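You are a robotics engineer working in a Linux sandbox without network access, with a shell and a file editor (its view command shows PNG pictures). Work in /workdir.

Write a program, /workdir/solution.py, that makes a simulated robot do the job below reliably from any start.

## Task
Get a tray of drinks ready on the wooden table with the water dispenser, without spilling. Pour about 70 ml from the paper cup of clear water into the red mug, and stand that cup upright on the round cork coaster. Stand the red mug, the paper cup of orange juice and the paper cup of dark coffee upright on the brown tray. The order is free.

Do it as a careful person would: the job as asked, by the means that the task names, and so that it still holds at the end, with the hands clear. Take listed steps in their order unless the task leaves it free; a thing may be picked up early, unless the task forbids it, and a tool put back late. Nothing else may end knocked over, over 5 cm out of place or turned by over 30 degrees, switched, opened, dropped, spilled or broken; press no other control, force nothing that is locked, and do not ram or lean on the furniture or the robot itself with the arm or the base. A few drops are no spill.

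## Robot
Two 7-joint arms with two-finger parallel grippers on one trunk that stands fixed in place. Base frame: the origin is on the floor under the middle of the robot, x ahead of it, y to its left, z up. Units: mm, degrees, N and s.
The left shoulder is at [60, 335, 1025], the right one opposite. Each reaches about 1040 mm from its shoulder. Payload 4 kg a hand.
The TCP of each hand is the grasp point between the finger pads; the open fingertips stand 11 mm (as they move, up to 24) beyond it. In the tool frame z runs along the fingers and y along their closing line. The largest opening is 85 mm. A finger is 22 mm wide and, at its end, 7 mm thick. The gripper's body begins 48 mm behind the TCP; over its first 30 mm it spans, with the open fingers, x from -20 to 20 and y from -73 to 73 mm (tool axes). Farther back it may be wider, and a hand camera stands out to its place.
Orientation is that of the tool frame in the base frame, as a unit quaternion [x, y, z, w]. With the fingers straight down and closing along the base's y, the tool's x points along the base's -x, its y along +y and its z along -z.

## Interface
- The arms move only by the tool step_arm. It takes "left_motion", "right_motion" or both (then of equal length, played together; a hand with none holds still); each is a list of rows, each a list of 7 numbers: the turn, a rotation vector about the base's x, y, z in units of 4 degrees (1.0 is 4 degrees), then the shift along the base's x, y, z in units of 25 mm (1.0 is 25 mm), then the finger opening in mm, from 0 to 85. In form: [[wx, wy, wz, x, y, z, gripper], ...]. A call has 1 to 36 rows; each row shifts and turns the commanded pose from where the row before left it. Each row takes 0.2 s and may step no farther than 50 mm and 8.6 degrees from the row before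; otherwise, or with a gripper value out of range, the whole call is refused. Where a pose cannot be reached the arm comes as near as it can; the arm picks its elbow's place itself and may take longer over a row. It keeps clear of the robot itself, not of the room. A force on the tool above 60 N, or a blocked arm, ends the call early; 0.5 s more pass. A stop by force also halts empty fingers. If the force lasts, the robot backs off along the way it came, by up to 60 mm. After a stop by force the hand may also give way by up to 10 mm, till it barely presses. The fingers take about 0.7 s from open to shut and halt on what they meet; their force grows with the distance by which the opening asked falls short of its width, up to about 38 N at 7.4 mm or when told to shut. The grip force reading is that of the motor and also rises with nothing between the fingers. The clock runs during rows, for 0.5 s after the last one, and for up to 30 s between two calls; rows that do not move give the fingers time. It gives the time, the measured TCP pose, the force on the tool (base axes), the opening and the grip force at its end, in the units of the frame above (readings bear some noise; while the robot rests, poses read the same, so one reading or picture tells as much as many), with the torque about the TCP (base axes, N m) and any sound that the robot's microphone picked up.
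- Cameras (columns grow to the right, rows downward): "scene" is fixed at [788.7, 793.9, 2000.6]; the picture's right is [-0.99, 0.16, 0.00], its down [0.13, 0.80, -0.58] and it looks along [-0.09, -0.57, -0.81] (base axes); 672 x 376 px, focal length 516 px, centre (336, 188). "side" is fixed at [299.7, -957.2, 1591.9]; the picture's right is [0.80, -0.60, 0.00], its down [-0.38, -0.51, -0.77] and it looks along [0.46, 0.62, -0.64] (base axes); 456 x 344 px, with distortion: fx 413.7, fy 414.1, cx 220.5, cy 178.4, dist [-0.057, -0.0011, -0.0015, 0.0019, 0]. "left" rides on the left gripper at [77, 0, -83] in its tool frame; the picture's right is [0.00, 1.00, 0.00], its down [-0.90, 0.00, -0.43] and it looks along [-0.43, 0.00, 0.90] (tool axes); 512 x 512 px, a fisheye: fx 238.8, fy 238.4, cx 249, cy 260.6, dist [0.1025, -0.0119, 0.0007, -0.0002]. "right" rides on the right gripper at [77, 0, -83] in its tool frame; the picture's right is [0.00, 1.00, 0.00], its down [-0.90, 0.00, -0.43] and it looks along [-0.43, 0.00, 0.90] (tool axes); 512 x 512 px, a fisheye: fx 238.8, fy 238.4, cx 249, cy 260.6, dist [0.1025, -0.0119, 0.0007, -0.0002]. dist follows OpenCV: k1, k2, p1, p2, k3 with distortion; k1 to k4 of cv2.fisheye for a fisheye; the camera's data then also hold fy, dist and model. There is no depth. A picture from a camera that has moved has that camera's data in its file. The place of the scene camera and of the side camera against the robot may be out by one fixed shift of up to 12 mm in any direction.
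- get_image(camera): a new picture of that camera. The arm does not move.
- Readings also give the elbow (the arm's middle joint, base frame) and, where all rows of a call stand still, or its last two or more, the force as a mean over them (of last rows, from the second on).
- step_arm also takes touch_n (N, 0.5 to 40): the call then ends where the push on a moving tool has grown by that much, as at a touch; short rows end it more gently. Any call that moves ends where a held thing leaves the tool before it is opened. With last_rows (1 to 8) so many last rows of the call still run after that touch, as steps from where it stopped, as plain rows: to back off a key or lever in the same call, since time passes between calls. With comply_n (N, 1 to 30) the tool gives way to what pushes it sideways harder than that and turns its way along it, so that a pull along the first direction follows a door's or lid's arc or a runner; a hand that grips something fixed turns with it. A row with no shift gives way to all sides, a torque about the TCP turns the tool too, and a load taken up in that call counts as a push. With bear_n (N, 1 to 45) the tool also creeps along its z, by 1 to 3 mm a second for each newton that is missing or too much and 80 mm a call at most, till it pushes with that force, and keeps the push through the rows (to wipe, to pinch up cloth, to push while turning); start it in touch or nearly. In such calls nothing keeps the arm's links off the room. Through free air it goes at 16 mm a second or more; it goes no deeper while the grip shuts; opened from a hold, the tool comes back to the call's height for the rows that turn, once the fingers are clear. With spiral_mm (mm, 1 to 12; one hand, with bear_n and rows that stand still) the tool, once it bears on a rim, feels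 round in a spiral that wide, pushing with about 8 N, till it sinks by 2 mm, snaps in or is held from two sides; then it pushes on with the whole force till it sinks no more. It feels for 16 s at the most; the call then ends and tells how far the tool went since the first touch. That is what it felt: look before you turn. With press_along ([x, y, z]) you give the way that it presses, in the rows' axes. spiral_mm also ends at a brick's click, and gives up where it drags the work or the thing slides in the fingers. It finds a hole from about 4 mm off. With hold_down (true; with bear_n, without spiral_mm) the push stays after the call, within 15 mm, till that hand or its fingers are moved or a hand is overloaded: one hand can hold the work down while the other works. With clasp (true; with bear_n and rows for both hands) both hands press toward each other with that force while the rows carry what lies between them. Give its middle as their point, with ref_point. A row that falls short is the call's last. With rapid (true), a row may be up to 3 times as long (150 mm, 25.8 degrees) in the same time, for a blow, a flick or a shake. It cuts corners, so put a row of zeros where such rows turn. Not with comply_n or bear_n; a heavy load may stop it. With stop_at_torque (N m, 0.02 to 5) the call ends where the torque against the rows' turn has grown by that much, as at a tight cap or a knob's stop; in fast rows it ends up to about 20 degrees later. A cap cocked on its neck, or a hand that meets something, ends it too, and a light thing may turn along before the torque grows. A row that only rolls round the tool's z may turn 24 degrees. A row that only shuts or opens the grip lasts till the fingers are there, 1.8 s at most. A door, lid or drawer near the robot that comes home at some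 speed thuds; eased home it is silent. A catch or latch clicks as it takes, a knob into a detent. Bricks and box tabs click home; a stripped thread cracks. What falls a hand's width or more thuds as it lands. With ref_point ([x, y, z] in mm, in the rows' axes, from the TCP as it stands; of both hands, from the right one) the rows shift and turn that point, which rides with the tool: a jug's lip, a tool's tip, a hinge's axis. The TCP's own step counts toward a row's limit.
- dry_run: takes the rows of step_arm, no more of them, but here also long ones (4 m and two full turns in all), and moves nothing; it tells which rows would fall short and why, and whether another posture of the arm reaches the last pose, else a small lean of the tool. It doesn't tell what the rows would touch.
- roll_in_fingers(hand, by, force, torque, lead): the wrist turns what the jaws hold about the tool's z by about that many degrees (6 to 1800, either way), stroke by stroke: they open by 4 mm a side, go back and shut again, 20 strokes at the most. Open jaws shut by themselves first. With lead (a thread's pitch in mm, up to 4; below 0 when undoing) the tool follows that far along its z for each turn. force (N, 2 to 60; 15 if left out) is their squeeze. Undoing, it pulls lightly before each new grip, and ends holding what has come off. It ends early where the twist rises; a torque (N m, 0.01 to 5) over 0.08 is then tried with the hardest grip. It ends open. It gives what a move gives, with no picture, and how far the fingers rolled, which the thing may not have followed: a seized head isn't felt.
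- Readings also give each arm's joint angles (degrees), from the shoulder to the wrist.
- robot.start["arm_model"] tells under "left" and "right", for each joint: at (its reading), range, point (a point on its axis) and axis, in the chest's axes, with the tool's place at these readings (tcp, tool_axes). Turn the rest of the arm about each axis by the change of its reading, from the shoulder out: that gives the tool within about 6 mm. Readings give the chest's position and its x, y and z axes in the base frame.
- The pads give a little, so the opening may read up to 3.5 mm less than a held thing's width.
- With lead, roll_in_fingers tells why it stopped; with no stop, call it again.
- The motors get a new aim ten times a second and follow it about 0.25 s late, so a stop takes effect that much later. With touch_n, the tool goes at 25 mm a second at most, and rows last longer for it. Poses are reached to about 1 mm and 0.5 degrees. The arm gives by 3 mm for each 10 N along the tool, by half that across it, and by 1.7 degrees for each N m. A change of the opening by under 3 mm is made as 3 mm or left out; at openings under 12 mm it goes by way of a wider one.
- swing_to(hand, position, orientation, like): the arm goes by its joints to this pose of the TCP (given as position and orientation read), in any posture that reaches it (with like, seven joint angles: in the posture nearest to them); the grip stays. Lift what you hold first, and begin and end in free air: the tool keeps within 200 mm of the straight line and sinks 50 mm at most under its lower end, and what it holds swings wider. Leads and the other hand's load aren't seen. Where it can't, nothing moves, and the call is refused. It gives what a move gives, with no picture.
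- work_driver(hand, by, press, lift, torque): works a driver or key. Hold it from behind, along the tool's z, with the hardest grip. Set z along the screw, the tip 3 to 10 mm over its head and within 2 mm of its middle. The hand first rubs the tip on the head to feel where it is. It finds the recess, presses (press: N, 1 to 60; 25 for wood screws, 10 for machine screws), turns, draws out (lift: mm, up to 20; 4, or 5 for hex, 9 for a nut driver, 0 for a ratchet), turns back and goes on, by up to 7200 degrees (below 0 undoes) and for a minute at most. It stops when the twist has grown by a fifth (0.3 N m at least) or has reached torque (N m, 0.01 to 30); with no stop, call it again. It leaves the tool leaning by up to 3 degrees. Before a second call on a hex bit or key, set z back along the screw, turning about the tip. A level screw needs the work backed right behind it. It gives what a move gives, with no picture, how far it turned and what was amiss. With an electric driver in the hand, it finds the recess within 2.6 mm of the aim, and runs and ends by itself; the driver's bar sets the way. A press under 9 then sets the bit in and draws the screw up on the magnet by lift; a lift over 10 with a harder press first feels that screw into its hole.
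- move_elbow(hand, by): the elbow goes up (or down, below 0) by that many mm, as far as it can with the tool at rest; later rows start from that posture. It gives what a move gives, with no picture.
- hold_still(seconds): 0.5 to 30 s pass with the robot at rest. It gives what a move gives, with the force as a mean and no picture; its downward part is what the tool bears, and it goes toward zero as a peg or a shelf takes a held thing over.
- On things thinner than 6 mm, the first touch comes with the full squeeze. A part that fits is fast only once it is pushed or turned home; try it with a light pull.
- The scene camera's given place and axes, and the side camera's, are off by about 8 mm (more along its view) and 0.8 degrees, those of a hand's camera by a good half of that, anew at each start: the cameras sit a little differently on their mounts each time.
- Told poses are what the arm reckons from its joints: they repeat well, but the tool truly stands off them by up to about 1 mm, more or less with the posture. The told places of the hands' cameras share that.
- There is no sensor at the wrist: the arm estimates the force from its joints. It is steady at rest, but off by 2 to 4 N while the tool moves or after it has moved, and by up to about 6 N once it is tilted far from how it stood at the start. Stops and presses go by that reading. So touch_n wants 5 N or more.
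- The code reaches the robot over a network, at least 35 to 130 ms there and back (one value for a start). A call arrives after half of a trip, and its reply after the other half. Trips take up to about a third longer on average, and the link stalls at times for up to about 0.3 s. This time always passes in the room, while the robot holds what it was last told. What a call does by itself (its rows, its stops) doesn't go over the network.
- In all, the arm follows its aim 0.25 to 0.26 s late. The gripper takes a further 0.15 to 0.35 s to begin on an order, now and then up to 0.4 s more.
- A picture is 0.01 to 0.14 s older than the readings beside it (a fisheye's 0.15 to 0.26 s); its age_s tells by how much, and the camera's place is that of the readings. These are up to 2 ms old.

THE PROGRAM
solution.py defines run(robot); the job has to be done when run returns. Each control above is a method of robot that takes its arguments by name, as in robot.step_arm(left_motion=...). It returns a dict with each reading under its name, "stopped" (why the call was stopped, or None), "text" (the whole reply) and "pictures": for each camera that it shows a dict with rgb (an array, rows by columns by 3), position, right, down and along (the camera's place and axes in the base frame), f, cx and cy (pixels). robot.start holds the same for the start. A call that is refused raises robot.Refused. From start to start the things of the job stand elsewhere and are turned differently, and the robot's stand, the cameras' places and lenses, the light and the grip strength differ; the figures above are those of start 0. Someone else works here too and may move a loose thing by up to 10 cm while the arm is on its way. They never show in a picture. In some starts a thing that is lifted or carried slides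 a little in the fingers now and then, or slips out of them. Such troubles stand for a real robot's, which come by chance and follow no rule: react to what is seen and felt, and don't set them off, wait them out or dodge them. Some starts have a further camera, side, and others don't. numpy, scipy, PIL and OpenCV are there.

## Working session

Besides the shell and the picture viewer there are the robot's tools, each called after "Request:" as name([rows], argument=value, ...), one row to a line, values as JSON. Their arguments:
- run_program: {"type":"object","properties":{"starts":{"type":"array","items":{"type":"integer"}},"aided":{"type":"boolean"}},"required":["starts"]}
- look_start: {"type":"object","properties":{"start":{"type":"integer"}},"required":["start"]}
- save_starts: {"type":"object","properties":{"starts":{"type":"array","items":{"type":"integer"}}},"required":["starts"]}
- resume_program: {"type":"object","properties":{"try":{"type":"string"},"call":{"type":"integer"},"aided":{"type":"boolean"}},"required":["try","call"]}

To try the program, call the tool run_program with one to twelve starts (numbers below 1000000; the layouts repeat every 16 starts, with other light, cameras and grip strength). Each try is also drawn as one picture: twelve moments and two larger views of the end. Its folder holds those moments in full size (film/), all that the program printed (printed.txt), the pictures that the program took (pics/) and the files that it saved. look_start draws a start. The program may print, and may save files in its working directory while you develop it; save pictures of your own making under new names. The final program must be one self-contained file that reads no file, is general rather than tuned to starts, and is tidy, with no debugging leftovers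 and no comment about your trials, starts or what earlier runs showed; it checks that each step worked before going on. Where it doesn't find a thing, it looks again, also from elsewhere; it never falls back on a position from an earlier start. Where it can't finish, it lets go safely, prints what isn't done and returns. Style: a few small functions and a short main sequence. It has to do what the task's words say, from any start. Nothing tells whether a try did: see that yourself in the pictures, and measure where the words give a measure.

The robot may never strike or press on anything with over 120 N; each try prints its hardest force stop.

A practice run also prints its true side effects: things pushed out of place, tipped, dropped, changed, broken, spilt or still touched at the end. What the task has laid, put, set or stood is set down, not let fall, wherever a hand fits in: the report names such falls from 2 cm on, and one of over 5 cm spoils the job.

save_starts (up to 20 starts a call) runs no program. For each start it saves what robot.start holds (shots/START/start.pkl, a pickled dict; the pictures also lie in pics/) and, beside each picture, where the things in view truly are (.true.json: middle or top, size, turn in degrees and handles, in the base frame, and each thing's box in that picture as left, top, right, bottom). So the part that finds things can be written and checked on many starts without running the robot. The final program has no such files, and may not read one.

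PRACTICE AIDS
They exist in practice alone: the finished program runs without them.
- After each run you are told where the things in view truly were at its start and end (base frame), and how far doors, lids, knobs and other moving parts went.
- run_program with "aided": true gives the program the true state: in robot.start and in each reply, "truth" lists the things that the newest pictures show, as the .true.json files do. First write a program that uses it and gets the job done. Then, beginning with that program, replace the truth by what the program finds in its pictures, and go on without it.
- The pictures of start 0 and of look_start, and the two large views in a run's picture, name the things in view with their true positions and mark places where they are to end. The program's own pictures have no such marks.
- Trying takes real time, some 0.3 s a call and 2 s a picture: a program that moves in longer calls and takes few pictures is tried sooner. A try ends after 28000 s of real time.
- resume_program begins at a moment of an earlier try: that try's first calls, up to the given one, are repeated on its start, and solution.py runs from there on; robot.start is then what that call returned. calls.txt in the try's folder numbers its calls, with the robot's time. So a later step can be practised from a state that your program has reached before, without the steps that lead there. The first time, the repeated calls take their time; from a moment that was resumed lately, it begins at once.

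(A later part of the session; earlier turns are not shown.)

View /workdir/dev/v.png

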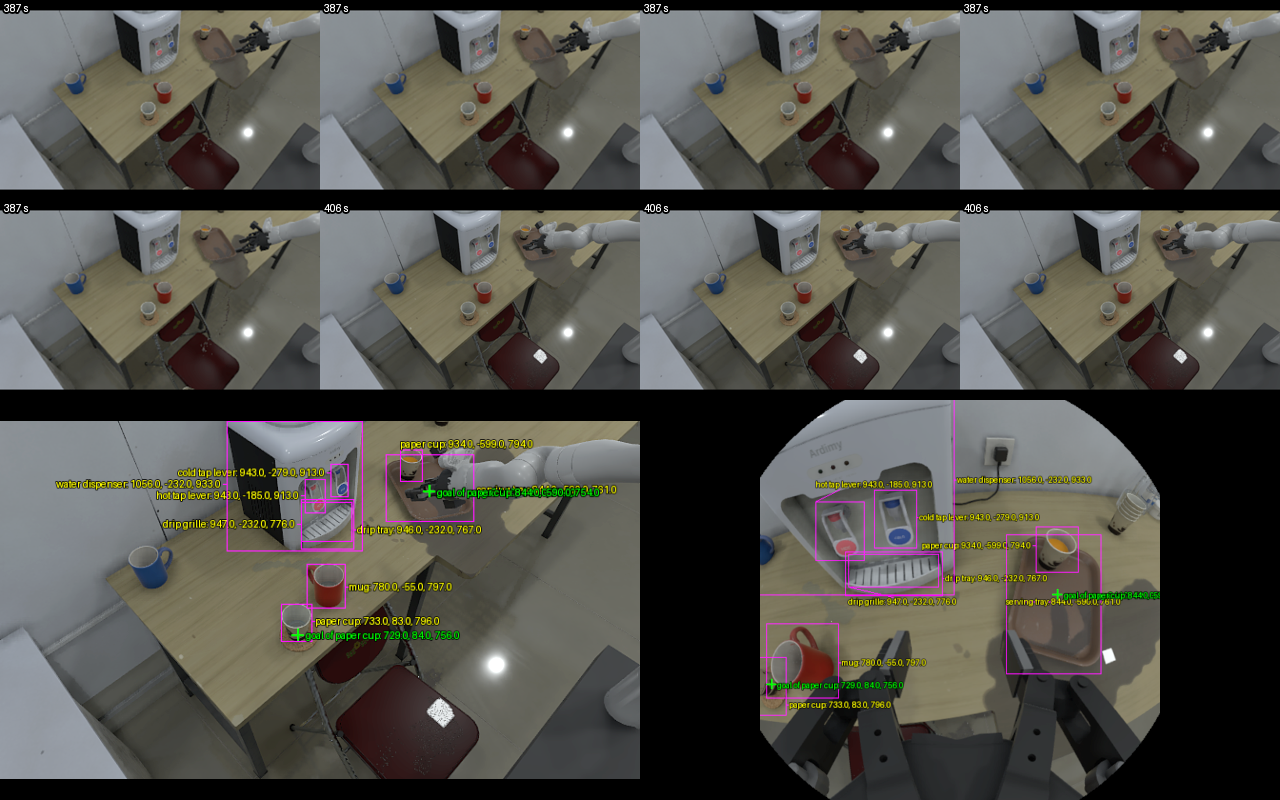

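```bash
cd /workdir && cat build.sh && wc -l src/*.py && cat src/c_robot.py
```

```text
#!/bin/bash
cd /workdir; cat src/a_vision.py src/b_plan.py src/c_robot.py > solution.py
[ "$1" = final ] || cat dev/hook.py $2 >> solution.py
python3 -c "import ast;ast.parse(open('solution.py').read())"; wc -l solution.py
  390 src/a_vision.py
  373 src/b_plan.py
  530 src/c_robot.py
 1293 total


# ---------------------------------------------------------------- moving the arms

class Setback(Exception):
    """A step did not work out."""


class Arms:
    def __init__(self, robot):
        self.robot, self.reading = robot, robot.start
        self.opening = {hand: OPEN for hand in SHOULDER}
        self.mounts = {hand: np.zeros(6) for hand in SHOULDER}

    def pose(self, hand):
        return np.array(self.reading[hand + "_position"]), Rotation.from_quat(self.reading[hand + "_orientation"]).as_matrix()

    def motion(self, hand, points, turns):
        spins = (turns[1:] * turns[:-1].inv()).as_rotvec(degrees=True)
        return {hand + "_motion": [[*spin / 4, *shift / 25, self.opening[hand]] for spin, shift in zip(spins, np.diff(points, axis=0))]}

    def through(self, hand, poses):
        points, axes = zip(self.pose(hand), *poses)
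        return np.array(points), Rotation.from_matrix(axes)

    def reaches(self, hand, poses):
        try:
            return bool(poses) and "every row is in reach" in self.robot.dry_run(**self.motion(hand, *self.through(hand, poses)))["text"]
        except self.robot.Refused:
            return False

    def follow(self, hand, poses, pace=1.0):
        """Moves through poses, starting and stopping softly. Tells whether the last one was reached."""
        points, turns = self.through(hand, poses)
        lengths = np.linalg.norm(np.diff(points, axis=0), axis=1)
        angles = np.degrees((turns[1:] * turns[:-1].inv()).magnitude())
        effort = np.cumsum([0, *np.maximum(lengths / 45, angles / 7.5) + 1e-6])
        rows = max(1.5 * effort[-1] / pace, 0.7 * np.sqrt(lengths.sum()), 2)
        parts = int(np.ceil(rows / 36))
        share = np.linspace(0, 1, int(np.ceil(rows / parts)) + 1)
        for part in range(parts):
            at = np.minimum((part + share ** 2 * (3 - 2 * share)) / parts, 1) * effort[-1]
            between = np.column_stack([np.interp(at, effort, column) for column in points.T])
            self.reading = self.robot.step_arm(**self.motion(hand, between, Slerp(effort, turns)(at)))
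            if self.reading["stopped"]:
                return False
        return np.linalg.norm(self.pose(hand)[0] - points[-1]) < 8

    def go(self, hand, poses, pace=1.0):
        if not poses or not self.follow(hand, poses, pace):
            raise Setback(f"the {hand} hand did not get through")

    def shift_to(self, hand, tcp, pace=1.0):
        return self.follow(hand, [(tcp, self.pose(hand)[1])], pace)

    def swing(self, hand, tcp, axes, posture):
        self.reading = self.robot.swing_to(hand=hand, position=tcp.tolist(), like=posture,
                                           orientation=Rotation.from_matrix(axes).as_quat().tolist())

    def grip(self, hand, opening):
        self.opening[hand] = opening
        self.reading = self.robot.step_arm(**{hand + "_motion": [[0, 0, 0, 0, 0, 0, opening]]})

    def wait(self, seconds):
        self.reading = self.robot.hold_still(seconds=seconds)

    def steady_grip(self, hand):
        """Waits until the fingers stand still. Gives their mean force."""
        readings = []
        while len(readings) < 4 or len(readings) < 20 and np.ptp(readings[-4:], 0)[0] > 0.7:
            self.wait(0.5)
            readings.append([self.reading[hand + "_finger_gap"], self.reading[hand + "_gripper_force"]])
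        return np.mean(readings[-4:], 0)[1]

    def view(self, hand):
        self.wait(0.5)
        return View(self.robot.get_image(camera=hand)["pictures"][hand], *self.pose(hand), self.mounts[hand])


def outward(hand):
    return 1 if hand == "left" else -1


def lookout(hand, azimuth):
    return SHOULDER[hand] + 370 * heading(0.6 * azimuth) + 215 * UP, tool_axes(azimuth, 50)


def resting(hand):
    azimuth = 70 * outward(hand)
    return SHOULDER[hand] + 560 * heading(azimuth) + 70 * UP, tool_axes(azimuth, 40)


def settle(arms, hand):
    """Brings an arm, from near its resting place, to rest there, if it can with the elbow up."""
    try:
        arms.swing(hand, *resting(hand), [-75, 10, -5, 110, 0, 15, 0])
    except arms.robot.Refused:
        arms.go(hand, [resting(hand)])


def rise(arms, hand):
    tcp = arms.pose(hand)[0]
    if tcp[2] < TABLE + 160:
        arms.shift_to(hand, at_height(tcp, TABLE + 185))


def travel(arms, scene, hand, end):
    """Takes a hand round the obstacles to a level pose. Tells whether it got there."""
    for _ in range(3):
        path = route(scene, hand, arms.pose(hand), end)
        if not arms.reaches(hand, path):
            return False
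        if arms.follow(hand, path):
            return True
        if scene.load:
            check_load(arms, scene, hand)
    return False


def rest(arms, scene, hand):
    if np.linalg.norm(arms.pose(hand)[0] - resting(hand)[0]) > 20:
        rise(arms, hand)
        if not travel(arms, scene, hand, resting(hand)):
            travel(arms, scene, hand, lookout(hand, 0))
            arms.go(hand, [lookout(hand, 0), lookout(hand, 55 * outward(hand))])
        settle(arms, hand)


# ---------------------------------------------------------------- looking

NEEDED = {*DRINKS, "coaster", "tray", "taps"}
LOOKOUTS = ({"left": (0, -40), "right": (0, 40, -55)}, {"left": (-20, -55, 25), "right": (20, 55, -25, -75)})


def sightings(scene, view):
    """Where the things stand that a picture shows, by name, and the tray's direction."""
    tray, yaw = find_tray(view, scene.at.get("tray")) or (None, None)
    places = {name: place for name, place in (("coaster", find_coaster(view)), ("tray", tray)) if place is not None}
    for name, rim in find_vessels(view, scene.at.items()).items():
        top = scene.support(rim) + size(name)[1]
        places[name] = view.eye + (rim - view.eye) * (top - view.eye[2]) / (rim[2] - view.eye[2]) - size(name)[1] * UP
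    places.pop(scene.held, None)
    return places, yaw


def note(scene, view, anywhere=()):
    """Enters what a picture shows into the scene. Gives the names of the things that it shows.

    Left out as mix-ups are a vessel where a closer look showed another one, and a thing far from where it was,
    unless it may be anywhere.
    """
    (places, yaw), seen = sightings(scene, view), set()
    for name, place in places.items():
        doubt, shift = 3 * view.pixel_size(place) / view.steepness(place), flat(place - scene.at.get(name, place))
        taken = name in DRINKS and any(scene.doubt[other] < doubt for other in scene.vessels_at(place) - {name})
        if taken or shift > 160 and name not in anywhere:
            continue
        seen.add(name)
        moved = shift > 3 + doubt + scene.doubt.get(name, 0)
        if moved or doubt < scene.doubt.get(name, np.inf) + 0.5:
            scene.at[name], scene.doubt[name] = place, doubt
            scene.tray_yaw = yaw if name == "tray" else scene.tray_yaw
        if name == "mug":
            scene.handle_votes = scene.handle_votes * (0 if moved else 0.5) + handle_votes(view, place + MUG_H * UP)
    if not scene.load:
        scene.wood |= shows_wood(view, TABLE_CELLS)
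    return seen


def overviews(arms, lookouts):
    """Pictures of the table from high above, by one hand after the other."""
    views = []
    for hand, azimuths in lookouts.items():
        for azimuth in azimuths:
            arms.go(hand, [lookout(hand, azimuth)])
            views.append(arms.view(hand))
        arms.go(hand, [lookout(hand, 55 * outward(hand))])
        settle(arms, hand)
    return views


def survey(arms, scene):
    """Turns both hands so that their cameras are on top, calibrates these and finds everything."""
    for hand in SHOULDER:
        arms.go(hand, [(lookout(hand, 0)[0], arms.pose(hand)[1])])
        arms.swing(hand, *lookout(hand, 0), [0, -10, 0, 95, 0, 55, 0])
    views = []
    for lookouts in LOOKOUTS * 2:
        views += overviews(arms, lookouts)
        calibrate(views, list(arms.mounts.values()))
        taps = find_taps(views)
        if taps is not None:
            scene.at["taps"] = taps
        for view in views:
            note(scene, view, NEEDED)
        if NEEDED <= set(scene.at):
            return
    raise Setback("not found: " + ", ".join(sorted(NEEDED - set(scene.at))))


def look_for(arms, scene, hand, name):
    """Looks from one place after another at where a thing last was, until it shows."""
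    for pose in viewpoints(scene, hand, scene.at[name], arms.pose(hand)):
        if travel(arms, scene, hand, pose) and name in note(scene, arms.view(hand)):
            return True
    return False


def find_again(arms, scene, names):
    """Looks for things over the whole table and then from near by. Those that stay unseen are given up."""
    for hand in SHOULDER:
        rest(arms, scene, hand)
    missing = set(names)
    for again, lookouts in enumerate(LOOKOUTS):
        for view in overviews(arms, lookouts) if missing else ():
            missing -= note(scene, view, missing if again else ())
    for hand in SHOULDER:
        missing = {name for name in missing if not look_for(arms, scene, hand, name)}
        rest(arms, scene, hand)
    scene.given_up |= missing


# ---------------------------------------------------------------- taking and putting

def see_grasp(view, name, oval=np.inf):
    """The grasp that a picture shows, the rim's centre and how oval the rim is; or None."""
    found = rim_in_hand(view, name, oval)
    return found and (turned(found[0] - view.tcp, -view.azimuth), *found)


def check_load(arms, scene, hand):
    """Notes where the held vessel sits in the fingers. If its rim shows, gives the picture, its centre and how oval it is."""
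    for _ in range(3):
        if arms.reading["stopped"]:
            arms.steady_grip(hand)
        view = arms.view(hand)
        found = see_grasp(view, scene.held, scene.oval)
        if found and (found[0][2] > -12 or arms.steady_grip(hand) > 0.8):
            scene.load = scene.load._replace(grasp=found[0] - scene.grasp_error)
            return view, *found[1:]
    if arms.steady_grip(hand) < 0.3:
        name, scene.load = scene.held, None
        raise Setback(f"the {name} has left the fingers")


def approach(arms, scene, job):
    """Brings the open fingers round a vessel, looking at it on the way."""
    hand, name, planned, axes = job.hand, job.name, scene.at[job.name], tool_axes(job.azimuth, job.pitch)

    def look():
        if name not in note(scene, arms.view(hand)) or flat(scene.at[name] - planned) > 15:
            raise Setback(f"the {name} is not where it was")
        if not np.isfinite(pick_costs(scene, hand, name)[PITCHES == job.pitch, AZIMUTHS == job.azimuth]).all():
            raise Setback(f"there is no room at the {name}")
        return stance(scene, hand, name, scene.at[name], job.azimuth)

    arms.go(hand, route(scene, hand, arms.pose(hand), (stance(scene, hand, name, planned, job.azimuth).high, axes)))
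    arms.go(hand, [(look().low, axes)])
    around = look().around
    if name == "mug" and handle_in_way(scene, job.azimuth):
        arms.go(hand, [(around - STAND_OFF * heading(job.azimuth), axes)], 0.5)
    for _ in range(3):
        arms.go(hand, [(around, axes)], 0.3)
        found = see_grasp(arms.view(hand), name)
        if not found:
            break
        miss = turned(found[0] - GRASPS[name], job.azimuth) * [1, 1, 0]
        if flat(miss) < 5:
            scene.at[name] = at_height(found[1], scene.at[name][2])
            return
        around = around + miss
    raise Setback(f"the {name} is not between the fingers")


def close_on(arms, hand, name):
    """Shuts the fingers on a vessel. They may hunt on a paper cup and then hold it slackly; that is done anew."""
    for least_force in (1.5, 1.4, 1.2, 1.0, 0) if name == "water" else (1.0, 0.8, 0):
        if name != "mug":
            arms.grip(hand, GRIP[name] + 10)
        arms.grip(hand, GRIP[name])
        if arms.steady_grip(hand) > least_force:
            return


def carry(arms, scene, hand, pose, pace):
    """Takes the held vessel straight to a pose, looking at it after each stop. Tells whether it got there well held."""
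    for _ in range(4):
        arrived = arms.follow(hand, [pose], pace)
        check_load(arms, scene, hand)
        if arrived or scene.badly_held:
            return not scene.badly_held
    return False


def lift(arms, scene, job):
    """Grips the vessel that stands between the fingers, sees that it comes along, and lifts it."""
    hand, name, foot, axes = job.hand, job.name, scene.at[job.name], tool_axes(job.azimuth, job.pitch)
    close_on(arms, hand, name)
    standing = see_grasp(arms.view(hand), name)
    if not standing:
        raise Setback(f"the {name} does not show in the fingers")
    scene.grasp_error, scene.oval = (standing[1][2] - foot[2] - size(name)[1]) * UP, standing[2]
    scene.load = planned_load(scene, job)
    carry(arms, scene, hand, (stance(scene, hand, name, foot, job.azimuth).raised, axes), 0.15)
    if scene.slid[2] < 5 - FIRST_LIFT:
        scene.load = None
        raise Setback(f"the {name} does not come along")
    if not carry(arms, scene, hand, (stance(scene, hand, name, foot, job.azimuth).lifted, axes), 1):
        if lower(arms, scene, hand, foot, job.azimuth):
            release(arms, scene, hand, foot, job.azimuth)
        raise Setback(f"the {name} cannot be lifted with this grip")


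def put(arms, scene, hand, places):
    """Stands the held vessel at the first of the places that the hand can get to, and sees that it stands."""
    name, pitch = scene.held, scene.load.pitch
    for place in places:
        for azimuth in ways_to_put(scene, hand, place):
            if travel(arms, scene, hand, (stance(scene, hand, name, place, azimuth).lifted, tool_axes(azimuth, pitch))):
                if lower(arms, scene, hand, place, azimuth):
                    return release(arms, scene, hand, place, azimuth)
                rise(arms, hand)
                break
    raise Setback(f"the {name} cannot be set down")


def lower(arms, scene, hand, place, azimuth):
    """Lowers the held vessel till its foot is on the place, allowing for how it sits in the fingers.

    Tells whether it got there; it has not if something higher pushes it up in the fingers.
    """
    axes, lowest = tool_axes(azimuth, scene.load.pitch), np.inf
    for _ in range(5):
        check_load(arms, scene, hand)
        lowest = min(lowest, scene.slid[2])
        target = stance(scene, hand, scene.held, place, azimuth).around
        way = np.linalg.norm(arms.pose(hand)[0] - target)
        if way < 4 or scene.slid[2] > lowest + 3.5:
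            return way < 8
        arms.follow(hand, [(target + 15 * UP * (way > 35), axes)], 0.6 if way > 35 else 0.15)
    return False


def release(arms, scene, hand, place, azimuth):
    name, handle = scene.held, scene.load.handle
    arms.grip(hand, OPEN)
    away = stance(scene, hand, name, place, azimuth)
    scene.at[name], scene.doubt[name], scene.load = place, 5, None
    if name == "mug":
        scene.handle_votes = 1.0 * (abs(wrap(HANDLE_WAYS - handle - azimuth)) <= 2)
    seen = set()
    for tcp in (away.low, away.high):
        arms.go(hand, [(tcp, arms.pose(hand)[1])])
        seen |= note(scene, arms.view(hand))
    if name not in seen:
        raise Setback(f"the {name} does not show where it was put")


def places_for(arms, scene, job):
    """Where the held vessel is to go: its place, newly looked at for each try, and failing that any safe place."""
    if job.place[2] == TABLE:
        yield job.place
    else:
        for rank in (0, 0, 1):
            if look_for(arms, scene, job.hand, "coaster" if job.name == "water" else "tray"):
                homes = sorted((place for place, _ in scene.homes(job.name)), key=lambda place: flat(place - job.place))
                yield from homes[rank:rank + 1]
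    yield from safe_places(arms, scene, job.hand)


def safe_places(arms, scene, hand):
    return [scene.at[scene.held], *sorted(scene.bare_spots(scene.held), key=lambda spot: flat(spot - arms.pose(hand)[0]))[:12]]


# ---------------------------------------------------------------- pouring

def tilt_to_leave(depth):
    """The tilt after which the water stands so far under the cup's rim."""
    return np.interp(depth, (10, 28, 42, 65, 76), (24, 45, 55.7, 70.7, 84))


def ml_under_rim(depth):
    return np.pi * (inner_radius(0) ** 3 - inner_radius(depth) ** 3) / (3 * 0.12) / 1000


def read_level(arms, scene, hand):
    """Measures how far under its rim the water stands in the held cup, and by that how much has been poured."""
    depths = []
    for _ in range(6):
        seen = check_load(arms, scene, hand)
        depths += filter(None, [seen and water_depth(*seen)])
        if len(depths) > 1 and np.ptp(depths[-2:]) < 0.7:
            break
    if not depths:
        raise Setback("the water level does not show")
    depth = np.median(depths[-3:])
    scene.first_depth = scene.first_depth or depth
    scene.poured_ml = ml_under_rim(depth) - ml_under_rim(scene.first_depth)
    return depth


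def go_to_mug(arms, scene, hand):
    """Brings the held cup over the mug. Gives the azimuth and the side to pour with."""
    if look_for(arms, scene, hand, "mug"):
        for azimuth, side in ways_to_pour(scene, hand):
            if travel(arms, scene, hand, pour_pose(scene, azimuth, scene.load.pitch, side, 0)):
                return azimuth, side
    raise Setback("the cup cannot be brought to the mug")


def mug_under_lip(view, scene):
    rim = scene.at["mug"] + MUG_H * UP
    centre, radius, _, share = fit_outline(view, view.white, rim, MUG_R)
    return share > 0.3 and abs(radius - MUG_R) < 3 and flat(centre - rim) < 6


def tip(arms, scene, hand, azimuth, side, dry, tilt):
    """Tilts the cup as far as stays dry, comes down, pours and turns it back. Tells whether it poured.

    The mug has to show under the lip before the cup comes down, before the water runs and after it has run.
    """
    def swing(end, pace, high=False):
        start = np.degrees(np.arccos(np.clip((arms.pose(hand)[1] @ tool_axes(0, scene.load.pitch).T)[2, 2], -1, 1)))
        tilts = np.linspace(start, end, 9)[1:]
        return arms.follow(hand, [pour_pose(scene, azimuth, scene.load.pitch, side, t, high) for t in tilts], pace)

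    aimed = all(swing(dry, 0.8, high) and mug_under_lip(arms.view(hand), scene) for high in (True, False))
    poured = aimed and swing(tilt, 0.2)
    if poured:
        arms.wait(3)
        scene.missed |= swing(dry, 0.6) and not mug_under_lip(arms.view(hand), scene)
    if not any(swing(0, 0.6, not aimed) for _ in range(4)):
        raise Setback("the cup does not come upright")
    arms.wait(1)
    return poured


def pour(arms, scene, hand):
    """Pours into the mug until the level in the cup has sunk by the wanted amount.

    The cup may lean in the fingers, so it is first tilted too little; what it then keeps tells the right tilt.
    """
    depths, way, extra = np.arange(10, 76, 0.1), None, -5.0
    depth = read_level(arms, scene, hand)
    last_tilt = tilt_to_leave(np.interp(ml_under_rim(scene.first_depth) + WANTED_ML, ml_under_rim(depths), depths))
    for _ in range(7):
        if scene.poured:
            return
        if scene.badly_held:
            raise Setback("the cup has slid in the fingers")
        way, grasp = way or go_to_mug(arms, scene, hand), scene.load.grasp
        tipped = tip(arms, scene, hand, *way, min(tilt_to_leave(depth) - 13, 38), last_tilt + extra)
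        depth = read_level(arms, scene, hand)
        if tipped:
            extra += min(last_tilt - tilt_to_leave(depth), 10)
        else:
            way = None
        extra -= 1.0 * (np.linalg.norm(scene.load.grasp - grasp) > 1.7)
    if not scene.poured:
        raise Setback("the water does not run out")


# ---------------------------------------------------------------- the job

def do(arms, scene, job):
    """Moves one vessel, pouring on the way if that is due. After a setback the hand ends empty and clear."""
    try:
        approach(arms, scene, job)
        lift(arms, scene, job)
        if pours(scene, job):
            pour(arms, scene, job.hand)
        put(arms, scene, job.hand, places_for(arms, scene, job))
        scene.relays[job.name] += job.place[2] == TABLE
    except (Setback, arms.robot.Refused) as setback:
        print("Setback:", setback)
        scene.failed_jobs.append(job)
        let_go(arms, scene, job.hand)
        if not look_for(arms, scene, job.hand, job.name):
            find_again(arms, scene, [job.name])
    rest(arms, scene, job.hand)


def let_go(arms, scene, hand):
    if scene.load:
        with contextlib.suppress(Setback):
            put(arms, scene, hand, safe_places(arms, scene, hand))
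    if scene.load:
        raise Setback(f"the {scene.held} is still held, for want of a place to stand it")
    arms.grip(hand, OPEN)
    rise(arms, hand)


def next_job(arms, scene):
    for job in plan(scene):
        poses = rehearsal(scene, job, arms.pose(job.hand))
        if poses and arms.reaches(job.hand, poses[1:]):
            return job
    raise Setback("no way is left to go on")


def work(arms, scene):
    """Does job after job, until a last look at the whole table shows that nothing is left to do."""
    for _ in range(30):
        if not scene.pending():
            find_again(arms, scene, {*DRINKS, "coaster", "tray"} - scene.given_up)
            if not scene.pending():
                return
        job = next_job(arms, scene)
        do(arms, scene, job)
        if sum(failed.name == job.name for failed in scene.failed_jobs) > 7:
            scene.given_up.add(job.name)


def report(scene):
    print(f"Poured {scene.poured_ml:.0f} ml of {WANTED_ML:.0f} ml.")
    if scene.missed:
        print("Not sure: the mug did not show under the cup after pouring, so water may have gone beside it.")
    for name in DRINKS:
        if not NEEDED <= set(scene.at) or name in scene.given_up or name == scene.held or not scene.is_home(name):
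            print(f"Not done: the {name} does not stand ready on the {'coaster' if name == 'water' else 'tray'}.")


def run(robot):
    arms, scene = Arms(robot), Scene()
    try:
        survey(arms, scene)
        work(arms, scene)
    except (Setback, robot.Refused) as setback:
        print("Stopped:", setback)
    report(scene)
```

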